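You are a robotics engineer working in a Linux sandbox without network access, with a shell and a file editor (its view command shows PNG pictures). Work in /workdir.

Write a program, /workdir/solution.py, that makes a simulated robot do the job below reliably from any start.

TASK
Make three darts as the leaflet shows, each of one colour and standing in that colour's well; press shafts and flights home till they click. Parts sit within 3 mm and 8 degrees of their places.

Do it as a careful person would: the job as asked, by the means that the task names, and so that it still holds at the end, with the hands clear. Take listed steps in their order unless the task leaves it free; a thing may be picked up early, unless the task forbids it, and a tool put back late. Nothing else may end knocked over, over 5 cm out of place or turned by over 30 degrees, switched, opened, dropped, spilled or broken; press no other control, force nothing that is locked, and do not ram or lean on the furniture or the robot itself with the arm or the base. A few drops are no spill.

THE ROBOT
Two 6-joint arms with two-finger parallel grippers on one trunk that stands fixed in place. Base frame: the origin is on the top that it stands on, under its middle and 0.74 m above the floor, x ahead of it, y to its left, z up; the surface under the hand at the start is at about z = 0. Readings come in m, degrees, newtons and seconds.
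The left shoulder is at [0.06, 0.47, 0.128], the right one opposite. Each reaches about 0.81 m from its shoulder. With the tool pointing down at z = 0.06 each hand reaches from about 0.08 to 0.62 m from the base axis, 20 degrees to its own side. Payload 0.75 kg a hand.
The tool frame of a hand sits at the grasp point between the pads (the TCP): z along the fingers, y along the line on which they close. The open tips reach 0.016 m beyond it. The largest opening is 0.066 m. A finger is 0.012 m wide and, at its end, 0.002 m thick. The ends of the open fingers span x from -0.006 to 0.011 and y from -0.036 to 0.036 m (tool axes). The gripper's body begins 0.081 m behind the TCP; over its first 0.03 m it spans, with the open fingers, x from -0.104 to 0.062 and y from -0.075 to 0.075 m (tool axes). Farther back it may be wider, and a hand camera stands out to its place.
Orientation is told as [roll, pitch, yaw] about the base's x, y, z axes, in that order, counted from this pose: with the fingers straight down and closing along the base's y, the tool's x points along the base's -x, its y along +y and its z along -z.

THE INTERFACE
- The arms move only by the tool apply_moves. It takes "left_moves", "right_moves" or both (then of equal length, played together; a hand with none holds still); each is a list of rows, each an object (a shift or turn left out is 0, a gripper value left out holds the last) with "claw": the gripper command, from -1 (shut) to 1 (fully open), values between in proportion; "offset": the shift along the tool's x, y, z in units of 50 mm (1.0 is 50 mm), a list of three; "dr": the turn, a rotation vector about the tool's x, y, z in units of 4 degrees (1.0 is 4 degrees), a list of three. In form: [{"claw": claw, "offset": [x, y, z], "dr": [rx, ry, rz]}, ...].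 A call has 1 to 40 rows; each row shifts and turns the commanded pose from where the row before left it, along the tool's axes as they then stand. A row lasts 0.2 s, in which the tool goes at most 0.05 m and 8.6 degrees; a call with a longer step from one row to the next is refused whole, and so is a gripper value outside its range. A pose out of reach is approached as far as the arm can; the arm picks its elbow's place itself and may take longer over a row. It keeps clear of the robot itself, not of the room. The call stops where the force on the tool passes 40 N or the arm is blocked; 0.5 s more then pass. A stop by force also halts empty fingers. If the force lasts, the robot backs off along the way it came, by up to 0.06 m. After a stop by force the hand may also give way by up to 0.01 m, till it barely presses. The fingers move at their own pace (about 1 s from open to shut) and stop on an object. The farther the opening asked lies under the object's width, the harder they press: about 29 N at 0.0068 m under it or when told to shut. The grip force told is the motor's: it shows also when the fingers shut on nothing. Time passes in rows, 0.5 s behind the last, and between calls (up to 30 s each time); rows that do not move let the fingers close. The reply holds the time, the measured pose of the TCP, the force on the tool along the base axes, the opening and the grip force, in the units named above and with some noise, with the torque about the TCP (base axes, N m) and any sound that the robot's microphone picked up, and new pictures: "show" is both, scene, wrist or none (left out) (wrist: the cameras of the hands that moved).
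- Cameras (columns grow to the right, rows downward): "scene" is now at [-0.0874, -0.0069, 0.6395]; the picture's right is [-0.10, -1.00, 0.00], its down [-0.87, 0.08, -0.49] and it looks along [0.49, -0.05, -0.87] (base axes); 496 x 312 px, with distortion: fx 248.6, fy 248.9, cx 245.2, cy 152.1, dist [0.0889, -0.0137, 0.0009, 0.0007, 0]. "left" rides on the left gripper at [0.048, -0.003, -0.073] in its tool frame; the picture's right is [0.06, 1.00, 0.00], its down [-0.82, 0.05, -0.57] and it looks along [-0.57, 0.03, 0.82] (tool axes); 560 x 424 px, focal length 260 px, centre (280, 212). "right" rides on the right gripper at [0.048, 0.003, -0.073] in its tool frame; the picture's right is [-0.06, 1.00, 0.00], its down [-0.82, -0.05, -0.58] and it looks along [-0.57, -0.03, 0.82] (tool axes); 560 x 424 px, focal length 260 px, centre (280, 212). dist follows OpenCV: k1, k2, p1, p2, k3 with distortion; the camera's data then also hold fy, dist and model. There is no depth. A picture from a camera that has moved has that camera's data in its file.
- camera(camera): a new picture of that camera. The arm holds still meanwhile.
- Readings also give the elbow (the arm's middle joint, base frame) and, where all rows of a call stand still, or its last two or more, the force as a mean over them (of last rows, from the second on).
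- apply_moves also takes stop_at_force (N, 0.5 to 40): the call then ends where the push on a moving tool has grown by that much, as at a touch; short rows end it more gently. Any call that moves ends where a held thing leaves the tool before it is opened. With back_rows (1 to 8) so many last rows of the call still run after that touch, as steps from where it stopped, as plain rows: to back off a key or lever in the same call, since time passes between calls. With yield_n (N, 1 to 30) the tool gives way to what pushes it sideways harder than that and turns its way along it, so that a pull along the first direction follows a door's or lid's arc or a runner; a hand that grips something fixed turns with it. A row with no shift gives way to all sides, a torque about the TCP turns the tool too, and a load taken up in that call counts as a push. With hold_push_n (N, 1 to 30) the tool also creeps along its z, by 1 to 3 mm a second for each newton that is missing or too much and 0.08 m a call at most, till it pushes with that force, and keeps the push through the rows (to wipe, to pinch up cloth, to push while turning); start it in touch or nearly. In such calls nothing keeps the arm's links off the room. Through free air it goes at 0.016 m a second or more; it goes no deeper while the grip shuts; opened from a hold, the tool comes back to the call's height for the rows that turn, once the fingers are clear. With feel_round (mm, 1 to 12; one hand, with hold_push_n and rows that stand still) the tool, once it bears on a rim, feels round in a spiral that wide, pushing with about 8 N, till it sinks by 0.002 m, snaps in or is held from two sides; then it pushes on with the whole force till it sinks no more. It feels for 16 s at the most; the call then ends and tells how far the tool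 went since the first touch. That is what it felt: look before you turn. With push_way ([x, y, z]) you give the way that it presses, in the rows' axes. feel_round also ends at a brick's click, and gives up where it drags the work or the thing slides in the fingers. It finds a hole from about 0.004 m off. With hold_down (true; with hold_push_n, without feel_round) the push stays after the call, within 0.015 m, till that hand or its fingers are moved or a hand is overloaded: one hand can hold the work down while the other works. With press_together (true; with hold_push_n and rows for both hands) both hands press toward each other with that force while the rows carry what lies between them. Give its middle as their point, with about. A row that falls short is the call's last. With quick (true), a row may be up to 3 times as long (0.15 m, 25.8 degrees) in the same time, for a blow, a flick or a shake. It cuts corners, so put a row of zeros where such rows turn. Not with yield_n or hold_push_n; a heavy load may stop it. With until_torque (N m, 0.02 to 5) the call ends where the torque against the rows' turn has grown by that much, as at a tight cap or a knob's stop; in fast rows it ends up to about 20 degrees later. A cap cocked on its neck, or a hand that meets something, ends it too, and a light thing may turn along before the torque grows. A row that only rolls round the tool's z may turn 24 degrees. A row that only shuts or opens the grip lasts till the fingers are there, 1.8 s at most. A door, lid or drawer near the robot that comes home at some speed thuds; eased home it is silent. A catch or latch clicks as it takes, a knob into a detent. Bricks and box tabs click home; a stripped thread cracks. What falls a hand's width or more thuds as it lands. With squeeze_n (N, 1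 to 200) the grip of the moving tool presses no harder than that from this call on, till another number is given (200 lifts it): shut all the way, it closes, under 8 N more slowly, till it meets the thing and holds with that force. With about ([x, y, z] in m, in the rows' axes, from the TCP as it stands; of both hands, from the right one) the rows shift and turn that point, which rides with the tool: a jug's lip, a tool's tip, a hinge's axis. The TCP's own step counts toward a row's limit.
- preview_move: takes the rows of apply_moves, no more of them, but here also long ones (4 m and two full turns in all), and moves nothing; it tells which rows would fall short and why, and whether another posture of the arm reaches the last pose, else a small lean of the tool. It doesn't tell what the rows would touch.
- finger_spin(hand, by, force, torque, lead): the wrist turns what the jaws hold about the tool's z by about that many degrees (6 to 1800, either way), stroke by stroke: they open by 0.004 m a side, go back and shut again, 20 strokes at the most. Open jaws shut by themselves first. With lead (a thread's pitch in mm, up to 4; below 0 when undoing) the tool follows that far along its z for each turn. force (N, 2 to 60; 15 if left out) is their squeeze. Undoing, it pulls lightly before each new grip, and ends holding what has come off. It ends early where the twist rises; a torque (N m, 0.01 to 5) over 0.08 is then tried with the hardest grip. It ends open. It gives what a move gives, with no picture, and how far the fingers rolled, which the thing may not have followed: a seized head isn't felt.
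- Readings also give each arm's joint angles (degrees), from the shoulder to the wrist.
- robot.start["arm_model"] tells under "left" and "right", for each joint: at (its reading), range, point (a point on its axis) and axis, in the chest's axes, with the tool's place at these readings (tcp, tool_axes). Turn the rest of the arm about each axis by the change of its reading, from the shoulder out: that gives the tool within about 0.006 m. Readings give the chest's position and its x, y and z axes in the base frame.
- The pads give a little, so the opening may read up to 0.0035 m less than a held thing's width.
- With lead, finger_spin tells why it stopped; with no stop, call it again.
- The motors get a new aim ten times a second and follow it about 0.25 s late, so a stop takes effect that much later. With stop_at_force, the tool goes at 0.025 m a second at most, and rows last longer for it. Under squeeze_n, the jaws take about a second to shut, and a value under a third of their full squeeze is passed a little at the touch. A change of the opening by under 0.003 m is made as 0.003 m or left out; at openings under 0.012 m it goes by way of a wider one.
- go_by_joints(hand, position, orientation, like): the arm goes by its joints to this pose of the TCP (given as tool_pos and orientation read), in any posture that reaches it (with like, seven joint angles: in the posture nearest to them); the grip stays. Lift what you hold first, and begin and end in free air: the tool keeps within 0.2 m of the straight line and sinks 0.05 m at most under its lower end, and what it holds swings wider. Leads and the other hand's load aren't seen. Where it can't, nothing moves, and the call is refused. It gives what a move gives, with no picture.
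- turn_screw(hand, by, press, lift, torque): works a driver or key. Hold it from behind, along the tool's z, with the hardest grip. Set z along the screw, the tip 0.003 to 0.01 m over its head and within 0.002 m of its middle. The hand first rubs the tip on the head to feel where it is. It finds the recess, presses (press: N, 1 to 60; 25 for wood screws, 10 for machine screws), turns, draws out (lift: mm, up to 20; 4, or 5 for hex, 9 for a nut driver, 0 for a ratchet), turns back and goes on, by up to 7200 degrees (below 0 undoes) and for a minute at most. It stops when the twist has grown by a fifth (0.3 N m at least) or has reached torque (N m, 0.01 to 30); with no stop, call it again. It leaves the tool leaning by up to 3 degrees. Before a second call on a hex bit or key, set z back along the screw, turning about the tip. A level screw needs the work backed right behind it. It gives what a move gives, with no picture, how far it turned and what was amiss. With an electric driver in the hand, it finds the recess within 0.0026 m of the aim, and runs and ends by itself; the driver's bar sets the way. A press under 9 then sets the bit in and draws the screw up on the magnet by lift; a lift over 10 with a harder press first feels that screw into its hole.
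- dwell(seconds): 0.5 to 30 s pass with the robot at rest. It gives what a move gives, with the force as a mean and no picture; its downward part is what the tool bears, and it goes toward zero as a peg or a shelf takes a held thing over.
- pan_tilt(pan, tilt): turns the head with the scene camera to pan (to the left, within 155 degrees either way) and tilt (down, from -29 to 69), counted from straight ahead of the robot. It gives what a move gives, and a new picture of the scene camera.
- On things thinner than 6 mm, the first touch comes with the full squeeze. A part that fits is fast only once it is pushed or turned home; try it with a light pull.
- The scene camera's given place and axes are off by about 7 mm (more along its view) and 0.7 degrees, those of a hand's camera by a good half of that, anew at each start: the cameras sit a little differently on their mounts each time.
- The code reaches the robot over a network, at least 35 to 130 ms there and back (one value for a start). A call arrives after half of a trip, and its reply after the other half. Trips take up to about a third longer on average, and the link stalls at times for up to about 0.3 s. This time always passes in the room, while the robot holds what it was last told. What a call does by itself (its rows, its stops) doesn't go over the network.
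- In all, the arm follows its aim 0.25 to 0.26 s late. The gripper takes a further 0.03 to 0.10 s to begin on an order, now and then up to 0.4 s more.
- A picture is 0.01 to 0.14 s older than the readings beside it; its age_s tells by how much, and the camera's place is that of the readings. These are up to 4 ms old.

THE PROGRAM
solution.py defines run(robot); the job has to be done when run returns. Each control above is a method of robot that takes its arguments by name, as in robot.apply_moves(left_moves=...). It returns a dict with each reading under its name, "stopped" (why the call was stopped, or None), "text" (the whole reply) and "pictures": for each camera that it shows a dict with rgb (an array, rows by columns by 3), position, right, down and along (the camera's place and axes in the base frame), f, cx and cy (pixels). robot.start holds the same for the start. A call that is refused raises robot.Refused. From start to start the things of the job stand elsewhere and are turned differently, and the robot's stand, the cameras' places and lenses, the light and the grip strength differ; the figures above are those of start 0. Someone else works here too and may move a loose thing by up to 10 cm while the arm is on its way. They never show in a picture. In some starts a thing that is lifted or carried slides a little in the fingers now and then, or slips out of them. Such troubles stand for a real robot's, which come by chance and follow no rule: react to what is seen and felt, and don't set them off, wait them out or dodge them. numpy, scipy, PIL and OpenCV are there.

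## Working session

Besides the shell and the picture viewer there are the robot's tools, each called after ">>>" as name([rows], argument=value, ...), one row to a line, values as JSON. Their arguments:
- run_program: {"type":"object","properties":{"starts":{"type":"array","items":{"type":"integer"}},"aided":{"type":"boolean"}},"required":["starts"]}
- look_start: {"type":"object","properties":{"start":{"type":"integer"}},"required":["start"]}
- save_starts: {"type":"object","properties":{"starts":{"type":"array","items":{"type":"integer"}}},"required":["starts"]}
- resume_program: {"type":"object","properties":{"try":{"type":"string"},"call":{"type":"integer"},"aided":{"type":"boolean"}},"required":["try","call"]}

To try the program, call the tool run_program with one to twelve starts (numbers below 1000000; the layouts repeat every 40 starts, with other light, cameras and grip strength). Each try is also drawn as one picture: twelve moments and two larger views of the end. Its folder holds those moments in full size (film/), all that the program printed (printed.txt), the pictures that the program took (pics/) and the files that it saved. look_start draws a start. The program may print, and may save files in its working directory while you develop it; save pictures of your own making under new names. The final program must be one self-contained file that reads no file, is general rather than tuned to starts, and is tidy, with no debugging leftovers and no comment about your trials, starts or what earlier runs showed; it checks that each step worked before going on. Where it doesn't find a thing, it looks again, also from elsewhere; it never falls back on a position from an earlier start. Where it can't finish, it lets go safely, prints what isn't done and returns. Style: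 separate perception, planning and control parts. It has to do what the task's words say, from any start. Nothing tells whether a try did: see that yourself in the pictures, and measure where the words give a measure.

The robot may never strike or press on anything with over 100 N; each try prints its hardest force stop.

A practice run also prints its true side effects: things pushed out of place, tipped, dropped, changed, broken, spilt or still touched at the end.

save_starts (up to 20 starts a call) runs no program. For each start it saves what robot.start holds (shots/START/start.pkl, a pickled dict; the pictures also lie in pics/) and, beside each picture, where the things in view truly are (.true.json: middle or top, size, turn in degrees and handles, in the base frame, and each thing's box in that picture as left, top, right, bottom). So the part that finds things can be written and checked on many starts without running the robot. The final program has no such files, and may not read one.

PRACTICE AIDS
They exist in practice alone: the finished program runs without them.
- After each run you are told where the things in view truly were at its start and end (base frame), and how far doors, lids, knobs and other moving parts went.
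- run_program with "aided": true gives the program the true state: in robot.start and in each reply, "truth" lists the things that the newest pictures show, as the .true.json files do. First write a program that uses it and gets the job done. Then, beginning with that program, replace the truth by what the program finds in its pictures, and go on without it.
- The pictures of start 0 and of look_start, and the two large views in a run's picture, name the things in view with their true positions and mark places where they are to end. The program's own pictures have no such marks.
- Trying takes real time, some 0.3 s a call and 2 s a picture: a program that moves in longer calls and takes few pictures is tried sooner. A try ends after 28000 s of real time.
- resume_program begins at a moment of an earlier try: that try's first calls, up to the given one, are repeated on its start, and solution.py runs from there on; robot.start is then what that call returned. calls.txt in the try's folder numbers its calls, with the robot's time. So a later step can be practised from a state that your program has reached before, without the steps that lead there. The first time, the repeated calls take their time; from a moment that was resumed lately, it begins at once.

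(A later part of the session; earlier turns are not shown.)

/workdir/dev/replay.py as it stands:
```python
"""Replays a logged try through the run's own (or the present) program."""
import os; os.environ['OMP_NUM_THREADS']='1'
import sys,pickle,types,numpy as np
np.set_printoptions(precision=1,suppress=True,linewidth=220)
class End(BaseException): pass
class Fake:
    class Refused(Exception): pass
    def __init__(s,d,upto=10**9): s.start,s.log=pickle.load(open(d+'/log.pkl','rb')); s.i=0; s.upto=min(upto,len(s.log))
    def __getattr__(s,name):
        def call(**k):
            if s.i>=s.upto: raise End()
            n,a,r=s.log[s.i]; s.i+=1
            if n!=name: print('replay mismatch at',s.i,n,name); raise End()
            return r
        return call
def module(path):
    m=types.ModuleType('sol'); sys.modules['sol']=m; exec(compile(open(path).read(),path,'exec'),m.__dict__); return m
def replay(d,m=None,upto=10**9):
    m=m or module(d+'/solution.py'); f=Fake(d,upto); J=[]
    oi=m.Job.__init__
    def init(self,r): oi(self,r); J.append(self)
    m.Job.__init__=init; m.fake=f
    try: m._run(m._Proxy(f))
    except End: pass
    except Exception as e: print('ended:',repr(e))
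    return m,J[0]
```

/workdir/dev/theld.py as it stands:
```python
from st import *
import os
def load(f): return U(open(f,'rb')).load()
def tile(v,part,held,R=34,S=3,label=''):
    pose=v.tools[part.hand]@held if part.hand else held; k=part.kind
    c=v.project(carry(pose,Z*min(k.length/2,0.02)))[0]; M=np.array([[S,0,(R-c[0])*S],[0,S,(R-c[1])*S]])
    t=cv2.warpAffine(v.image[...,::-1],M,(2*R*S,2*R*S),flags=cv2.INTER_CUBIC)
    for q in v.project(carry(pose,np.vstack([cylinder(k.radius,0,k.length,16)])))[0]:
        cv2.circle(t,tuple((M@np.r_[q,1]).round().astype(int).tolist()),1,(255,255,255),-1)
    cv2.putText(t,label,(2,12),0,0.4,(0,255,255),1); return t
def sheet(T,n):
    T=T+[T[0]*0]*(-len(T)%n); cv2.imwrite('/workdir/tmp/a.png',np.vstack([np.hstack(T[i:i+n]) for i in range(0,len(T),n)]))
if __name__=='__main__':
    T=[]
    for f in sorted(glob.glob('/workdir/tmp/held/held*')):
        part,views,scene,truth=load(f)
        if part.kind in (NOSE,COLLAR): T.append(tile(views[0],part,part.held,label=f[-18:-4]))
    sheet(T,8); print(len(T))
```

```bash
cd /workdir && cat src/70_rig.py src/40_pictures.py dev/tail.py dev/k.sh
```

```text
# =============================================================================
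# Control: moving soft joints accurately
# =============================================================================

PLAY = np.array([0.05, 0.5, 0.35, 0.18, 0.2, 0.16]) * DEG      # friction lag of a moving joint


class Rig:
    """The link to the robot.

    A joint trails its command by a steady sag, and by its friction against the
    way it last went. Both are added to the commands, and the sag is learnt anew
    from each free move.
    """

    def __init__(self, robot):
        self.robot = robot
        self.arms = {hand: Arm(hand) for hand in HANDS}
        self.clicks = 0
        self._note(robot.start)
        self.gains = {hand: np.ones(3) for hand in HANDS}
        self.command = dict(self.joints)
        self.aim = dict(self.joints)
        self.freedom = dict.fromkeys(HANDS, 1.0)
        self.sag = {hand: np.zeros(6) for hand in HANDS}
        self.way = {hand: np.zeros(6) for hand in HANDS}
        self.asked = {hand: self.opening(hand) for hand in HANDS}

    def _note(self, reply):
        self.reply = reply
        self.clicks += any(sound in str(reply.get('heard')) for sound in ('snap', 'click'))
        self.joints = {hand: arm.read_joints(reply) for hand, arm in self.arms.items()}

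    def _play(self, rows, **options):
        """One call of apply_moves with rows for each hand."""
        try:
            self._note(self.robot.apply_moves(**{hand + '_moves': rows[hand] for hand in rows}, **options))
        except self.robot.Refused as refusal:
            raise Setback(f'a move was refused: {refusal}') from None
        if self.reply['stopped']:
            for hand in rows:
                self.command[hand] = self.aim[hand] = self.joints[hand]
                self.freedom[hand] = 0
            raise Setback(f'a move was stopped: {self.reply["stopped"]}')

    def tool(self, hand):
        return self.arms[hand].pose(self.joints[hand])

    def opening(self, hand):
        return self.reply[hand + '_opening']

    def lift_force(self, hand):
        """How hard something pushes the hand up, the joints' friction included."""
        return self.reply[hand + '_contact_force'][2]

    def solids(self, hand):
        return self.arms[hand].solids(self.joints[hand], self.opening(hand))

    def look(self, *hands):
        """Lets the arms come to rest and returns a view from each of these hands."""
        self._play({hand: [{}] for hand in hands}, show='wrist')
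        return [View(self.reply, hand, self.arms, self.gains[hand]) for hand in hands]

    def balance(self, views):
        """Sets each camera's white balance by these views, and applies it to them."""
        for hand in HANDS:
            own = [view for view in views if view.hand == hand]
            gains = colour_gains([view.image for view in own])
            self.gains[hand] = self.gains[hand] * gains
            for view in own:
                view.balance(gains)

    def _rows(self, hand, commands, start):
        """Rows of apply_moves through commanded postures, and the posture after each row."""
        arm, rows, reached = self.arms[hand], [], []
        for end in commands:
            for count in itertools.count(1):
                postures = np.linspace(start, end, count + 1)
                poses = [arm.nominal_pose(joints) for joints in postures]
                moves = np.array([twist_of(invert(a) @ b) for a, b in zip(poses, poses[1:])])
                if (np.linalg.norm(moves.reshape(-1, 2, 3), axis=2) < (0.042, 8 * DEG)).all():
                    break
            rows += [{'offset': (move[:3] / 0.05).tolist(), 'dr': (move[3:] / (4 * DEG)).tolist()}
                     for move in moves]
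            reached += list(postures[1:])
            start = end
        return rows, reached

    def reaches(self, hand, path):
        """Whether the robot itself finds a path from its present posture in reach."""
        rows, _ = self._rows(hand, path, self.command[hand])
        while len(rows) > 40:
            first, second = (nudge(np.r_[np.array(row['offset']) * 0.05, np.array(row['dr']) * 4 * DEG])
                             for row in rows[:2])
            move = twist_of(first @ second)
            rows[:2] = [{'offset': (move[:3] / 0.05).tolist(), 'dr': (move[3:] / (4 * DEG)).tolist()}]
        return 'short' not in self.robot.preview_move(**{hand + '_moves': rows})['text']

    def _send(self, hand, commands, **options):
        """Plays commanded postures."""
        rows, reached = self._rows(hand, commands, self.command[hand])
        rows[0]['claw'] = float(np.clip(2 * self.asked[hand] / FULL_OPENING - 1, -1, 1))
        for first in range(0, len(rows), 40):
            self._play({hand: rows[first:first + 40]}, **options)
            self.command[hand] = reached[:first + 40][-1]

    def follow(self, hand, path, opening=None, freedom=1.0):
        """Moves through postures, one row each at least.

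        `freedom` is how far the readings after the move tell the sag: 0 if it may end in touch.
        """
        if opening is not None:
            self.asked[hand] = opening
        way, commands = self.way[hand], []
        sag = np.clip(self.command[hand] - self.joints[hand] - PLAY * way, -3 * DEG, 3 * DEG)
        self.sag[hand] += self.freedom[hand] * (sag - self.sag[hand])
        here = self.origin(hand)
        for joints in path:
            moving = np.abs(joints - here) > 0.05 * DEG
            way[moving] = np.sign(joints - here)[moving]
            here = np.where(moving, joints, here)
            commands.append(joints + self.sag[hand] + PLAY * way)
        self.aim[hand], self.freedom[hand] = path[-1], freedom
        self._send(hand, commands)

    def origin(self, hand):
        """The posture that the next move counts from."""
        return self.joints[hand] if self.freedom[hand] == 1 else self.aim[hand]

    def glide(self, hand, *tools, step=12 * MM, **how):
        """Moves the tool through poses along straight lines."""
        arm, path = self.arms[hand], []
        for start, end in zip((arm.pose(self.origin(hand)), *tools), tools):
            leg = straight(arm, start, end, step)
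            if leg is None:
                raise NoWay(f'the {hand} hand cannot reach that far')
            path += leg
        self.follow(hand, path, **how)

    def settle(self, hand, tool, point, back, tolerance):
        """Brings the tool to a pose, and a point in its frame to within tolerances along x, y and z.

        Friction makes small steps erratic, so a miss is mended by going `back` and coming again.
        """
        approach = [shift(back * share) @ tool for share in (1, 1, 0.75, 0.5, 0.25, 0)]
        for widening in (1, 1, 1.2, 1.4, 1.7, 2, 2.5, 3):
            self.glide(hand, *approach, freedom=0.6)
            miss = carry(self.tool(hand), point) - carry(tool, point)
            dbg('   settle', miss / MM)
            if np.linalg.norm(miss / tolerance) < widening:
                return

    def push(self, hand, tool, force):
        """Exerts that much more force, and draws the tool back to the pose that it is to keep meanwhile.

        Only the shoulder and the elbow give way under load; the wrist is held by its friction.
        """
        arm, joints = self.arms[hand], self.joints[hand]
        kept = arm.joints_for(tool)
        give = arm.torques(joints, force, tool[:3, 3]) / STIFFNESS * (1, 1, 1, 0, 0, 0)
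        self.freedom[hand] = 0
        self._send(hand, [self.command[hand] + give + (0 if kept is None else 0.7 * (kept - joints))])

    def relax(self, hand):
        """Takes all push off, the hand staying where it is."""
        self.aim[hand], self.freedom[hand] = self.joints[hand], 0
        self.way[hand][:] = 0
        self._send(hand, [self.joints[hand] + self.sag[hand]])

    def grip(self, hand, opening, squeeze=200):
        """Sets the fingers, the arm staying as it is, and returns the opening reached."""
        self.asked[hand] = opening
        self._send(hand, [self.command[hand]], squeeze_n=squeeze)
        self.freedom[hand] = 0
        return self.opening(hand)


# =============================================================================
# Perception: pictures and edges
# =============================================================================

def above(value, limit, width):
    """A soft test that goes from 0 to 1 as the value passes the limit."""
    return np.clip(0.5 + (value - limit) / width, 0, 1)


def colour_gains(images):
    """The gains that turn the table in a camera's pictures a middling grey."""
    pixels = np.array(images)[:, ::3, ::3].reshape(-1, 3).astype(np.float32)
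    red, green, blue = np.log(pixels + 6).T
    greyish = (pixels.max(1) > 90) & (np.abs(red - green + 0.09) < 0.12) & (np.abs(blue - green) < 0.15)
    return 150 / np.median(pixels[greyish], axis=0) if greyish.any() else np.ones(3)


def likeness(colour, rgb):
    """How much each pixel looks like a named material or a sampled colour, from 0 to 1."""
    logs = np.log(rgb.astype(np.float32) + 6)
    red, green, blue = np.moveaxis(logs, -1, 0)
    if not isinstance(colour, str):
        return above(0.25, np.abs(logs - np.log(colour + 6)).max(-1), 0.35)
    if colour == 'red':
        return above(red - green, 0.55, 0.25) * above(blue - green, -0.32, 0.1)
    if colour == 'green':
        return above(green - red, 0.2, 0.25) * above(green - blue, 0.13, 0.12)
    if colour == 'blue':
        return above(blue - red, 0.35, 0.25) * above(blue - green, 0.17, 0.12)
    if colour == 'brass':
        return above(2 * green - blue - red, 0.23, 0.2) * above(0.24, np.abs(red - green - 0.2), 0.08)
    if colour == 'wood':
        return above(red - blue, 0.17, 0.12) * above(green - red, -0.5, 0.1)
    return above(-green, -np.log(95), 0.4)      # dark


class View:
    """A hand camera's picture, with the state of both arms when it was taken."""

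    def __init__(self, reply, hand, arms, gains):
        picture = reply['pictures'][hand]
        self.hand = hand
        self.image = cv2.GaussianBlur(np.ascontiguousarray(picture['rgb']), (0, 0), 0.7)
        self.balance(gains)
        self.size = np.array(self.image.shape[1::-1])
        self.focal = picture['f']
        self.middle = np.array([picture['cx'], picture['cy']]) - 0.5
        left, _, right = np.linalg.svd(np.c_[picture['right'], picture['down'], picture['along']])
        self.reported = shift(picture['position'])
        self.reported[:3, :3] = left @ right
        self.joints = {h: arms[h].read_joints(reply) for h in HANDS}
        self.openings = {h: reply[h + '_opening'] for h in HANDS}
        self.place(arms)

    def balance(self, gains):
        self.image = np.clip(self.image * gains + 0.5, 0, 255).astype(np.uint8)

    def place(self, arms):
        """Works out where the camera and the hands were, by the arms' calibration."""
        self.pose = arms[self.hand].camera_pose(self.joints[self.hand], self.reported)
        self.eye = self.pose[:3, 3]
        self.tools = {h: arms[h].pose(self.joints[h]) for h in HANDS}
        self.hands = []
        for h in HANDS:
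            solids = arms[h].solids(self.joints[h], self.openings[h])
            self.hands += solids[:2] if h == self.hand else solids

    def project(self, points):
        """Pixels and depths of points."""
        local = (points - self.eye) @ self.pose[:3, :3]
        depth = np.maximum(local[..., 2], 1e-4)
        return self.middle + self.focal * local[..., :2] / depth[..., None], depth

    def frames(self, pixels, border=3):
        return ((pixels > border) & (pixels < self.size - 1 - border)).all(-1)

    def at_height(self, pixel, height):
        """The point at some height that a pixel looks at."""
        ray = self.pose[:3, :3] @ np.r_[(pixel - self.middle) / self.focal, 1]
        return self.eye + ray * (height - self.eye[2]) / min(ray[2], -1e-3)

    def sample(self, pixels):
        """Colours at a two-dimensional array of pixels."""
        return cv2.remap(self.image, pixels.astype(np.float32), None, cv2.INTER_LINEAR,
                         borderMode=cv2.BORDER_REPLICATE)

    def mask(self, colour, level=0.5):
        return (likeness(colour, self.image) > level) & (self.image.max(2) > 30)

    def blobs(self, colour, least=12, level=0.5):
        """The patches of one colour, each as an array of pixels."""
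        mask = self.mask(colour, level)
        _, labels, stats, _ = cv2.connectedComponentsWithStats(mask.astype(np.uint8))
        return [np.argwhere(labels[y:y + h, x:x + w] == i)[:, ::-1] + (x, y)
                for i, (x, y, w, h, area) in enumerate(stats) if i and area >= least]

    def motion_rows(self, points, normals):
        """How many pixels the points move along picture normals for a twist about the origin."""
        pixels, depth = self.project(points)
        slant = -((pixels - self.middle) * normals).sum(1) / self.focal
        gradient = np.c_[normals, slant] @ self.pose[:3, :3].T * (self.focal / depth)[:, None]
        return np.c_[gradient, np.cross(points, gradient)]


@dataclass
class Edges:
    """The outline of a model in one view, set against the edges found there."""
    normals: np.ndarray         # in the picture, away from the coloured side
    rows: np.ndarray            # see View.motion_rows
    weights: np.ndarray
    offsets: np.ndarray         # pixels from the outline to the edge
    found: np.ndarray
    swelling: np.ndarray = 0.0  # pixels that the outline moves for each metre that the model is thicker


def visible_outline(view, solid, hiders=(), alike=(), floor=-1.0):
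    """Points of a solid's outline above `floor` that should show as edges, with normals and weights.

    `hiders` matter where they stand in front, things of like colour also behind.
    """
    points, outward, along = solid.contour(view.eye)
    pixels, depth = view.project(points)
    kept = view.frames(pixels) & (depth > 0.03) & (points[:, 2] > floor)
    beside = points + outward * (2 * depth / view.focal)[:, None]
    tests = [(other, points, 2 * MM, 1.0) for other in view.hands]
    tests += [(other, points, 0.3 * MM, 1.0) for other in hiders]
    tests += [(other, beside, 0.0, 9.0) for other in (solid, *alike)]
    for other, targets, margin, upto in tests:
        if kept.any():
            kept[kept] = ~other.blocks(view.eye, targets[kept], margin, upto)
    spans = np.linalg.norm(view.project(points[kept] + along[kept])[0] - pixels[kept], axis=1)
    return points[kept], unit(outward[kept] @ view.pose[:3, :2]), np.minimum(spans / 3, 1)


def edge_offsets(view, pixels, normals, colour, reach):
    """Searches along each normal for the place where a colour ends."""
    steps = np.arange(-reach - 4, reach + 4.1, 0.5)
    rgb = view.sample(pixels[:, None] + normals[:, None] * steps[:, None]).astype(np.float32)
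    looks = likeness(colour, rgb)[None]
    if str(colour) == 'brass':      # glare makes it as pale as wood
        looks = np.r_[looks, 0.7 * likeness('wood', rgb)[None]]
    inner = np.arange(8, len(steps) - 8)
    contrast = sum(looks[..., inner - k] - looks[..., inner + k] for k in (2, 3, 4, 5)).max(0) / 4
    sharpness = (looks[..., inner - 1] - looks[..., inner + 1]).max(0)
    best = np.argmax(contrast + 0.05 * sharpness - 0.1 * np.abs(steps[inner]) / reach, axis=1)
    line = np.arange(len(best))
    change = rgb[line, inner[best] + 4] - rgb[line, inner[best] - 4]
    slope = np.maximum(np.einsum('nsc,nc->ns', np.gradient(rgb, axis=1), change), 0)
    offsets = steps[inner[best]]
    for _ in range(4):
        weights = slope ** 2 * np.exp(-0.3 * (steps - offsets[:, None]) ** 2) + 1e-9
        offsets = weights @ steps / weights.sum(1)
    return offsets, contrast[line, best] > 0.45


def find_edges(view, solid, colour, reach, hollow=False, **hidden):
    """Edges near a solid's outline, or None if it is out of sight. A hollow has the colour outside."""
    points, normals, weights = visible_outline(view, solid, **hidden)
    if weights.sum() < 1:
        return None
    normals = -normals if hollow else normals
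    pixels, depth = view.project(points)
    return Edges(normals, view.motion_rows(points, normals), weights,
                 *edge_offsets(view, pixels, normals, colour, reach), (not hollow) * view.focal / depth)


def robust_step(rows, offsets, weights, state, spread, tolerance):
    """The change of a state that best explains measured offsets, and its covariance.

    Beforehand the state is expected at zero within `spread`. Offsets that stay
    unexplained by more than `tolerance` count less and less.
    """
    scaled, step = rows * spread, np.zeros(len(state))
    for widening in (4, 2, 1.4, 1, 1, 1):
        misses = (offsets - scaled @ step) / (tolerance * widening)
        trust = weights / tolerance ** 2 / (1 + misses ** 2)
        information = scaled.T @ (scaled * trust[:, None]) + np.eye(len(state))
        step = np.linalg.solve(information, scaled.T @ (offsets * trust) - state / spread)
    return step * spread, np.linalg.inv(information) * np.outer(spread, spread)



# ---------------- development only ----------------
import pickle, time, traceback
np.set_printoptions(precision=1, suppress=True, linewidth=200)
_LOG = []; _TILES = []; _STATE = {}; _OUT = []
def dbg(*a, watch=None):
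    r = _LOG[-1][2] if _LOG else {}
    _OUT.append('%4d %5.1f ' % (len(_LOG), _STATE.get('clock', 0)) + ' '.join('%.2f' % x if isinstance(x, float) else str(x) for x in a))
    if watch:
        part, target, views = watch
        if r.get('truth'):
            errs = []
            for p in (part, target):
                if p is None or not (p.hand or p.pose is not None): continue
                c = carry(views[-1].tools[p.hand] @ p.held if p.hand else p.pose, Z * p.kind.length / 2)
                if p.kind is WELL:
                    T = [carry(flat_pose(*t['centre'][:2], (t['yaw'] + 90) * DEG), WELL_PLACES[p.colour] + Z * STAND_TOP) for t in r['truth'] if t['name'] == 'dart stand']; tilt = [0]
                else:
                    T = [np.array(t['centre']) for t in r['truth'] if p.kind.name in t['name'] and p.colour in t['name']]; tilt = [t.get('tilt') for t in r['truth'] if p.kind.name in t['name'] and p.colour in t['name']]
                if T: i = np.argmin([np.linalg.norm(c - t) for t in T]); errs.append((c - T[i]) / MM); _OUT[-1] += ' | err %s t%s' % (errs[-1], tilt[i])
            if len(errs) == 2: _OUT[-1] += ' REL %s' % (errs[0] - errs[1])
        for v in views:
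            sol = [p.kind.solid.at(v.tools[p.hand] @ p.held if p.hand else p.pose) for p in (part, target) if p is not None and (p.hand or p.pose is not None)]
            c = v.project(target.point(1) if target is not None and target.pose is not None else sol[0].centre)[0]; R, S = 55, 2
            c = np.clip(c, (R, R - 20), v.size - R)
            M = np.array([[S, 0, (R - c[0]) * S], [0, S, (R - c[1]) * S]])
            t = cv2.warpAffine(v.image[..., ::-1], M, (2 * R * S, 2 * R * S), flags=cv2.INTER_CUBIC)
            for so in sol:
                for q in v.project(visible_outline(v, so)[0])[0]:
                    x, y = (M @ np.r_[q, 1]).round().astype(int)
                    if 0 <= x < 2 * R * S and 0 <= y < 2 * R * S: t[y, x] = 255
            cv2.putText(t, '%d %s' % (len(_LOG), v.hand[0]), (2, 14), 0, 0.5, (0, 255, 255), 1); _TILES.append(t)
class _Proxy:
    def __init__(self, robot): self._r = robot; self.start = robot.start; self.Refused = robot.Refused
    def __getattr__(self, name):
        f = getattr(self._r, name)
        def call(**k):
            r = f(**k); _LOG.append((name, k, r)); _STATE['clock'] = r.get('clock', _STATE.get('clock', 0)) or 0
            return r
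        return call
class _P(pickle.Pickler):
    def persistent_id(self, o):
        if isinstance(o, type) and globals().get(o.__name__) is o: return o.__name__
        if isinstance(o, Kind): return o.name.upper()
        if isinstance(o, _Proxy): return 'robot'
class _U(pickle.Unpickler):
    def persistent_load(self, n): return _STATE['robot'] if n == 'robot' else globals()[n]
def _save(*state):
    if 'robot' in _STATE: _P(open('state%d.pkl' % len(_LOG), 'wb')).dump(state); dbg('saved', len(_LOG))
def _load(tag, n):
    import glob
    return _U(open(glob.glob('/workdir/runs/*%s*/state%d.pkl' % (tag, n))[0], 'rb')).load()
_run = run
def run(robot):
    t = time.process_time()
    _STATE['robot'] = _Proxy(robot)
    try: _run(_STATE['robot'])
    except BaseException: _OUT.append(traceback.format_exc()); print(traceback.format_exc()[-600:])
    _OUT.append('cpu %.0f s, clock %.0f' % (time.process_time() - t, _STATE['clock']))
    open('trace.txt', 'w').write('\n'.join(_OUT) + '\n')
    pickle.dump((robot.start, _LOG), open('log.pkl', 'wb'))
    for k in range(0, len(_TILES), 48):
        T = _TILES[k:k + 48]; T += [T[0] * 0] * (-len(T) % 8)
        cv2.imwrite('tiles%d.png' % (k // 48), np.vstack([np.hstack(T[i:i + 8]) for i in range(0, len(T), 8)]))
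#!/bin/bash
# key lines of a run's trace between two call numbers; optional extra regex
d=$(ls -d /workdir/runs/*${1} | tail -1)
awk -v a=${2:-0} -v b=${3:-99999} '$1+0>=a && $1+0<=b' $d/trace.txt | grep -E " by |DETOUR|SETBACK|JAM|NOCLICK|search|inspect|review|Traceback|Error|cpu ${4:+|$4}" | cut -c1-${W:-150}
```

```bash
cd /workdir && ls runs | tail -8; for s in 2 3 5 6; do echo == $s; d=$(ls -d runs/*027_start$s); awk '/nose by/{p=1} /shaft by/{p=0} p' $d/trace.txt | grep -E " by |line up|   in |JAM|placed" | cut -c1-170 | awk '{l[NR]=$0} END{for(i=1;i<=NR;i++) if (l[i] !~ /line up/ || l[i+1] !~ /line up/) print l[i]}' | head -48; done
```

```text
026_start0
026_start2
026_start3
026_start6
027_start2
027_start3
027_start5
027_start6
== 2
  56  63.6 green nose by right cost 0.0 tilt 24.00
  75 101.7   line up [0.2 0.3 4.1] lean 0.3 sd [0.1 0.2] | err [-5.7 -1.8 -0.3] t2 | err [-6.  -1.7  0.5] t0 REL [ 0.3 -0.2 -0.8]
  75 101.7    in [0.2 0.3 4.1] [1.2, 2.4, 2.5] 32.80 None
  76 103.2    in [ 1.4  0.8 -2.3] [0.4, 1.2, 3.3] 32.70 None
  77 104.2    in [ 1.8  0.9 -3.1] [-0.7, -0.4, 8.6] 33.10 None
  77 104.2   JAM green nose
  88 117.2   line up [ 0.3 -0.5  4.5] lean 0.3 sd [0.1 0.2] | err [-5.7 -0.5 -0.4] t3 | err [-5.2 -1.4  0.1] t0 REL [-0.5  1.  -0.5]
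  88 117.2    in [ 0.3 -0.5  4.5] [0.1, 1.2, 3.4] 32.80 None
  89 118.7    in [-0.  -0.9 -3.3] [0.1, 2.0, 3.5] 32.70 None
  90 119.7    in [ 0.3 -0.5 -7.1] [-0.4, 1.5, 3.4] 32.90 None
  91 120.7    in [ 0.1 -0.5 -9.6] [0.5, 0.0, 4.5] 33.20 None
  92 121.7    in [ 0.3 -0.5 -9.6] [-1.6, 0.0, 9.3] 33.20 None
  96 125.7   placed green nose green  | err [-5.2 -1.   0.1] t0 | err [-5.2 -1.4  0.1] t0 REL [-0.   0.4 -0. ]
 122 164.9 blue nose by left cost 4.4 tilt 64.00
 140 198.5   line up [0.6 0.3 4.4] lean 0.5 sd [0.1 0.2] | err [-6.9 -1.3  1.4] t1 | err [-5.5 -1.5  1. ] t0 REL [-1.5  0.2  0.4]
 140 198.5    in [0.6 0.3 4.4] [-0.5, 2.0, 2.2] 33.20 None
 141 200.0    in [ 0.6 -0.7 -3.1] [-0.9, 2.1, 2.7] 33.10 None
 142 201.0    in [ 0.2 -0.6 -6.3] [-1.6, 2.1, 2.8] 33.10 None
 143 202.0    in [ 0.5 -1.  -8.9] [0.6, -0.6, 2.5] 32.90 None
 144 203.0    in [ 0.5 -1.4 -9.9] [0.0, 3.1, 6.5] 32.80 None
 148 206.9   placed blue nose blue  | err [-6.2 -0.6  0.1] t0 | err [-5.5 -1.5  1. ] t0 REL [-0.8  0.9 -0.9]
 148 206.9 red nose by left cost 0.0 tilt 12.00
 169 240.3   line up [ 0.6 -0.1  3.8] lean 1.7 sd [0.1 0.2] | err [-5.4 -0.1  1.5] t2 | err [-4.6 -1.1  1.6] t0 REL [-0.8  1.  -0.2]
 169 240.3    in [ 0.6 -0.1  3.8] [0.4, 0.1, 1.7] 33.10 None
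 170 241.9    in [ 0.7 -0.6 -1.9] [0.9, 0.5, 8.1] 33.10 None
 170 241.9   JAM red nose
 188 268.3   line up [-0.7 -0.4  3. ] lean 1.3 sd [0.2 0.3] | err [-5.4 -0.7  2. ] t1 | err [-4.7 -1.   1.9] t0 REL [-0.7  0.3  0. ]
 188 268.3    in [-0.7 -0.4  3. ] [1.8, -1.5, 2.5] 33.10 None
 189 269.9    in [-0.8 -0.3 -2.3] [0.7, -0.7, 5.6] 33.10 None
 190 270.9    in [-0.6 -0.2 -5.7] [1.5, -0.7, 4.3] 33.10 None
 191 271.9    in [-0.4 -0.6 -8.3] [0.8, 0.0, 3.5] 32.90 None
 192 272.9    in [ -0.3  -0.4 -10.5] [0.4, 0.8, 5.6] 33.30 None
 193 273.8    in [ -0.3  -0.5 -10.6] [1.4, 1.4, 13.4] 32.90 None
 197 277.8   placed red nose red  | err [-5.2 -1.1  0.1] t0 | err [-4.7 -1.   1.9] t0 REL [-0.5 -0.1 -1.9]
== 3
  79 101.5 green nose by left cost 5.3 tilt 64.00
  94 129.8   line up [0.3 0.3 2.8] lean 1.3 sd [0.1 0.2] | err [-1.3 -1.2 -0.1] t1 | err [-0.5 -1.7  0.1] t0 REL [-0.8  0.5 -0.2]
  94 129.8    in [0.3 0.3 2.8] [-0.7, 0.9, 3.0] 33.40 None
  95 131.2    in [ 0.3 -0.1 -3. ] [-2.0, 2.6, 2.5] 33.00 None
  96 132.2    in [ 0.3 -0.3 -5. ] [1.7, -0.8, 2.7] 33.10 None
  97 133.1    in [ 0.2 -0.2 -9.3] [0.5, -0.5, 3.1] 33.30 None
  98 134.1    in [  0.3  -0.3 -10.1] [-3.6, 5.3, 6.1] 32.80 None
  99 135.0    in [  0.4  -0.6 -10.2] [-2.6, 4.4, 6.8] 33.20 None
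 103 138.9   placed green nose green  | err [-0.4 -1.8  0.1] t0 | err [-0.5 -1.7  0.1] t0 REL [ 0.1 -0.1 -0. ]
 103 138.9 blue nose by left cost 0.0 tilt 12.00
 121 164.6   line up [-0.6 -0.   2.7] lean 0.6 sd [0.3 0.3] | err [-0.3 -2.   2.1] t3 | err [ 0.4 -1.8  1.4] t0 REL [-0.7 -0.1  0.7]
 121 164.6    in [-0.6 -0.   2.7] [2.3, -3.6, 1.9] 33.50 None
 122 166.0    in [-0.4 -0.4 -1.1] [1.3, -0.9, 4.0] 32.60 None
 123 167.0    in [-0.1 -0.4 -1.4] [1.0, -0.6, 10.6] 33.40 None
 123 167.0   JAM blue nose
 138 182.1 blue nose by left cost 0.0 tilt 0.00
 159 209.3   line up [-0.1  0.4  2.5] lean 0.2 sd [0.3 0.3] | err [-1.3 -2.4  1.1] t3 | err [-0.3 -1.8  0.6] t0 REL [-1.  -0.6  0.5]
 159 209.3    in [-0.1  0.4  2.5] [3.3, -4.8, 1.6] 33.20 None
 160 210.7    in [ 0.1  0.  -1.7] [1.3, -4.0, 2.1] 32.60 None
 161 211.6    in [ 0.4  0.1 -3.7] [1.6, -3.0, 2.9] 33.20 None
 162 212.6    in [ 0.3  0.  -5.9] [1.2, -1.6, 4.2] 33.50 None
 163 213.5    in [ 0.5 -0.4 -8.4] [0.9, -1.7, 2.8] 32.90 None
 164 214.4    in [ 0.3 -0.5 -9.4] [1.1, -2.1, 9.4] 32.80 None
 168 218.2   placed blue nose blue  | err [ 1.  -2.3  0.1] t0 | err [-0.3 -1.8  0.6] t0 REL [ 1.3 -0.4 -0.5]
 168 218.2 red nose by left cost 0.0 tilt 0.00
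 182 237.3   line up [-0.2 -0.3  3.8] lean 1.4 sd [0.3 0.3] | err [-0.7 -2.1  1.4] t1 | err [ 1.  -2.5  0.5] t0 REL [-1.6  0.5  0.8]
 182 237.3    in [-0.2 -0.3  3.8] [-0.2, 1.4, 1.4] 33.60 None
 183 238.8    in [-0.2 -1.1 -1.2] [0.3, 0.0, 8.5] 33.20 None
 183 238.8   JAM red nose
 200 255.8 red nose by left cost 0.0 tilt 0.00
 216 280.2   line up [-0.2 -0.3  3.4] lean 0.3 sd [0.2 0.3] | err [ 1.2 -0.9  0.8] t1 | err [ 1.5 -2.1  0.4] t0 REL [-0.3  1.2  0.4]
 216 280.2    in [-0.2 -0.3  3.4] [0.3, -3.8, 2.1] 32.90 None
 217 281.6    in [ 0.3 -0.8 -2.3] [0.0, -0.8, 3.6] 33.20 None
 218 282.6    in [ 0.2 -0.8 -5.4] [0.7, -0.6, 2.8] 33.30 None
 219 283.5    in [ 0.6 -1.  -7.8] [1.4, -0.6, 3.5] 33.00 None
 220 284.4    in [ 0.3 -0.8 -9.8] [1.1, -1.0, 9.9] 33.40 None
 224 288.4   placed red nose red  | err [ 1.5 -0.7  0.1] t0 | err [ 1.5 -2.1  0.4] t0 REL [ 0.   1.3 -0.4]
== 5
  77 107.3 green nose by left cost 0.6 tilt 54.00
  97 143.0   line up [0.  0.1 2. ] lean 0.4 sd [0.1 0.2] | err [1.  1.7 0.8] t0 | err [1.4 2.5 0.7] t0 REL [-0.4 -0.8  0. ]
  97 143.0    in [0.  0.1 2. ] [1.8, -1.7, 0.8] 32.90 None
  98 144.4    in [-0.1 -0.6 -1.8] [-6.1, 7.9, 1.9] 33.50 None
  99 145.4    in [-0.2 -0.5 -3.8] [-5.0, 8.0, 1.3] 33.50 None
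 100 146.4    in [ 0.1 -1.1 -4.6] [-0.1, -1.2, 2.2] 32.80 None
 101 147.4    in [ 0.3 -1.6 -8.4] [-0.6, -0.6, 2.8] 32.80 None
 102 148.4    in [  0.2  -1.4 -10.2] [0.3, -0.4, 4.7] 33.60 None
 106 152.4   placed green nose green  | err [-0.2  2.7  0.1] t0 | err [1.4 2.5 0.7] t0 REL [-1.6  0.2 -0.7]
 106 152.4 blue nose by left cost 0.0 tilt 12.00
 123 188.4   line up [-0.1  0.2  4.8] lean 0.1 sd [0.3 0.3] | err [0.9 2.5 1.1] t1 | err [1.  2.2 0.4] t0 REL [-0.1  0.2  0.8]
 123 188.4    in [-0.1  0.2  4.8] [0.0, 1.0, 2.7] 33.00 None
 124 189.9    in [ 0.2 -0.7 -1.8] [-2.2, 1.6, 6.3] 32.60 None
 125 190.9    in [ 0.  -0.4 -6.7] [0.1, 0.1, 2.4] 32.90 None
 126 191.8    in [ 0.2  0.2 -9.4] [-1.0, -2.8, 9.9] 32.90 None
 130 195.8   placed blue nose blue  | err [-0.4  2.7  0.1] t0 | err [1.  2.2 0.4] t0 REL [-1.3  0.5 -0.3]
 130 195.8 red nose by right cost 0.0 tilt 12.00
 151 232.2   line up [-0.7  0.4  4.1] lean 0.8 sd [0.3 0.4] | err [-0.4  1.8  0.1] t1 | err [ 0.7  2.4 -1. ] t0 REL [-1.1 -0.6  1.1]
 151 232.2    in [-0.7  0.4  4.1] [1.0, 3.0, 2.6] 33.20 None
 152 233.7    in [-0.1  1.3 -0.7] [0.0, -2.4, 4.4] 33.10 None
 153 234.7    in [ 0.2  1.1 -1.2] [1.7, 2.2, 13.5] 32.60 None
 153 234.7   JAM red nose
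 165 249.9   line up [-0.4 -0.5  3.9] lean 0.3 sd [0.3 0.4] | err [-0.1  2.1 -0.8] t2 | err [ 0.9  2.6 -0.7] t0 REL [-1.  -0.5 -0.1]
 165 249.9    in [-0.4 -0.5  3.9] [1.0, 2.0, 3.1] 32.90 None
 166 251.4    in [-0.5 -0.9 -4. ] [0.4, 0.2, 3.0] 33.40 None
 167 252.4    in [-0.6 -1.5 -7.1] [0.8, 0.0, 3.4] 32.90 None
 168 253.3    in [-0.5 -1.  -9.9] [0.8, 0.9, 5.8] 33.30 None
 169 254.3    in [ -0.3  -0.7 -10. ] [0.7, 1.3, 13.4] 32.40 None
 173 258.3   placed red nose red  | err [0.5 1.7 0.1] t0 | err [ 0.9  2.6 -0.7] t0 REL [-0.5 -0.9  0.8]
== 6
  56  60.3 green nose by left cost 0.0 tilt 24.00
  64  76.2 green nose by right cost 0.0 tilt 34.00
  81 103.8   line up [0.  0.1 5. ] lean 0.2 sd [0.1 0.1] | err [-1.8  2.1  0.3] t1 | err [-0.9  1.9  0.3] t0 REL [-0.9  0.2  0. ]
  81 103.8    in [0.  0.1 5. ] [0.9, 1.3, 2.9] 33.10 None
  82 105.3    in [ 0.7  0.4 -2. ] [-1.2, -0.5, 5.1] 32.60 None
  83 106.2    in [ 0.   1.1 -2.5] [0.2, 0.2, 7.3] 33.00 None
  84 107.2    in [-0.1  1.  -8.6] [1.6, 1.9, 3.0] 33.30 None
  85 108.1    in [  0.1   0.9 -10.1] [2.3, 2.3, 7.9] 33.20 None
  89 112.2   placed green nose green  | err [-1.5  1.6  0.1] t0 | err [-0.9  1.9  0.3] t0 REL [-0.6 -0.2 -0.2]
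 114 148.9 blue nose by left cost 3.4 tilt 64.00
 136 191.0   line up [0.8 0.  4.8] lean 0.6 sd [0.1 0.2] | err [-3.1  1.8 -0.7] t1 | err [-1.7  1.8 -0.5] t0 REL [-1.4 -0.  -0.2]
 136 191.0    in [0.8 0.  4.8] [0.7, 0.6, 3.3] 32.80 None
 137 192.5    in [-0.4  0.3 -4.1] [-3.3, 3.4, 2.2] 33.60 None
 138 193.4    in [-0.5  0.5 -8.2] [-2.4, 2.9, 3.2] 32.80 None
 139 194.4    in [ -0.5   0.2 -10.1] [-5.3, 6.2, 4.2] 32.80 None
 140 195.3    in [ -0.3  -0.2 -10.1] [-3.6, 4.2, 6.7] 33.40 None
 141 196.3    in [ -0.   -0.6 -10.3] [-3.7, 6.4, 8.8] 33.30 None
 145 200.1   placed blue nose blue  | err [-1.7  2.3  0.1] t0 | err [-1.7  1.8 -0.5] t0 REL [-0.   0.5  0.5]
 145 200.1 red nose by left cost 0.0 tilt 0.00
 167 244.8   line up [-0.2  0.2  3.2] lean 0.3 sd [0.2 0.3] | err [-0.9  2.   0.5] t2 | err [-1.8  0.9  0.3] t0 REL [0.8 1.1 0.2]
 167 244.8    in [-0.2  0.2  3.2] [0.8, 0.0, 2.9] 33.10 None
 168 246.4    in [ 0.   0.5 -3.5] [-0.6, 0.5, 2.7] 33.00 None
 169 247.3    in [ 0.3  0.3 -7.4] [0.2, -1.1, 3.2] 33.10 None
 170 248.3    in [ 0.2  0.6 -9.2] [1.2, -0.1, 5.5] 33.30 None
 171 249.2    in [ 0.3  0.4 -9.5] [-0.2, 1.0, 12.6] 32.90 None
 175 253.0   placed red nose red  | err [-2.9  1.9  0.1] t0 | err [-1.8  0.9  0.3] t0 REL [-1.1  1.  -0.3]
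```

```bash
cd /workdir && cat dev/theld2.py dev/harvest.py dev/st.py dev/sub.py 2>/dev/null; ls tmp/held | grep -c held_
```

```text
from theld import *
kinds=[getattr(lib,k) for k in sys.argv[1].split(',')]; E=[]; out=[]
lib.dbg=lambda *a,**k: out.append(a)
for f in sorted(glob.glob('/workdir/tmp/held/held*')):
    part,views,scene,truth=load(f)
    if part.kind.name not in [k.name for k in kinds] or any(s in f for s in ('start0_041','start0_0207','start3_0266')): continue
    h0=part.held.copy(); tool=views[0].tools[part.hand]
    T=[t for t in truth if part.kind.name in t['name'] and part.colour in t['name']]
    T=min(T,key=lambda t:np.linalg.norm(np.array(t['centre'])-tool[:3,3]))['tilt'] if T else -1
    t0=time.time(); out.clear(); ok=measure_held(part,views,scene); ref=part.held
    print(f[-18:-4],part.kind.name[0],'first %.2f %.2f best %.2f %.2f n%d'%(out[0][1:]+out[1][1:]),'tilt %.1f/%d'%(angle_between((tool@ref)[:3,2],Z)/DEG,min(T,180-T)),(carry(ref,Z*part.kind.lowest_grip)-carry(h0,Z*part.kind.lowest_grip))/MM,'%.1fs'%(time.time()-t0),end=' |')
    if len(sys.argv)>2:
      for sw,sx,sz in ((7,0,0),(-7,0,0),(14,0,0),(-25,0,0),(0,0,6),(0,-6,0),(10,4,-4)):
        part.held=ref; part.held=slipped(part,np.array([sx,0,sz])*MM,sw*DEG,0)
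        ok=measure_held(part,views,scene)
        e=(abs(twist_of(part.held@invert(ref))[4]/DEG),np.linalg.norm((part.held-ref)[:3,3])/MM); E.append(e)
        print(' %.0f/%.1f%s'%(e+('' if ok else '!',)),end='')
    print()
if E: E=np.array(E); print('rms swing %.1f, >4deg %.2f, >1.5mm %.2f'%(np.sqrt((E[:,0]**2).mean()),(E[:,0]>4).mean(),(E[:,1]>1.5).mean()))
# harvest.py tag upto : replays a run and dumps the arguments of measure_held and of the seat checks
import sys,glob,copy,pickle
sys.path.insert(0,'/workdir/dev')
from replay import *
tag=sys.argv[1]; d=sorted(glob.glob('/workdir/runs/*%s'%tag))[-1]
m=module(d+'/solution.py')
def dump(kind,*a):
    scene=a[-1]; keep=[p.views for p in scene.parts]
    for p in scene.parts: p.views=[]
    m._P(open('/workdir/tmp/held/%s_%s_%04d.pkl'%(kind,tag,m.fake.i),'wb')).dump(a+(m.fake.log[m.fake.i-1][2].get('truth'),))
    for p,v in zip(scene.parts,keep): p.views=v
mh=m.measure_held; fp=m.find_parts
def mh2(part,views,scene): dump('held',part,views,scene); return mh(part,views,scene)
def fp2(scene,views):
    if len(views)==2 and views[0].hand!=views[1].hand: dump('seat',views,scene)
    return fp(scene,views)
m.measure_held=mh2; m.find_parts=fp2
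replay(d,m,int(sys.argv[2]))
import sys,pickle,glob,time
sys.path.insert(0,'/workdir/dev')
from lib import *
import lib
np.set_printoptions(precision=1,suppress=True,linewidth=200)
lib.dbg=lambda *a,**k:None
class U(pickle.Unpickler):
    def persistent_load(s,n): return None if n=='robot' else getattr(lib,n)
def rundir(tag): return sorted(glob.glob('/workdir/runs/*%s'%tag))[-1]
def states(tag): return sorted(int(f.split('state')[-1][:-4]) for f in glob.glob(rundir(tag)+'/state*.pkl'))
def state(tag,n):
    n=max(k for k in states(tag) if k<=n); return U(open(rundir(tag)+'/state%d.pkl'%n,'rb')).load()
def logof(tag): return pickle.load(open(rundir(tag)+'/log.pkl','rb'))[1]
def sub(f,a,b):
    f='/workdir/'+f; s=open(f).read(); assert s.count(a)==1,(f,a,s.count(a)); open(f,'w').write(s.replace(a,b))
def between(f,a,b,new):
    f='/workdir/'+f; s=open(f).read(); i=s.index(a); j=s.index(b,i) if b else len(s); open(f,'w').write(s[:i]+new+s[j:])
105
```

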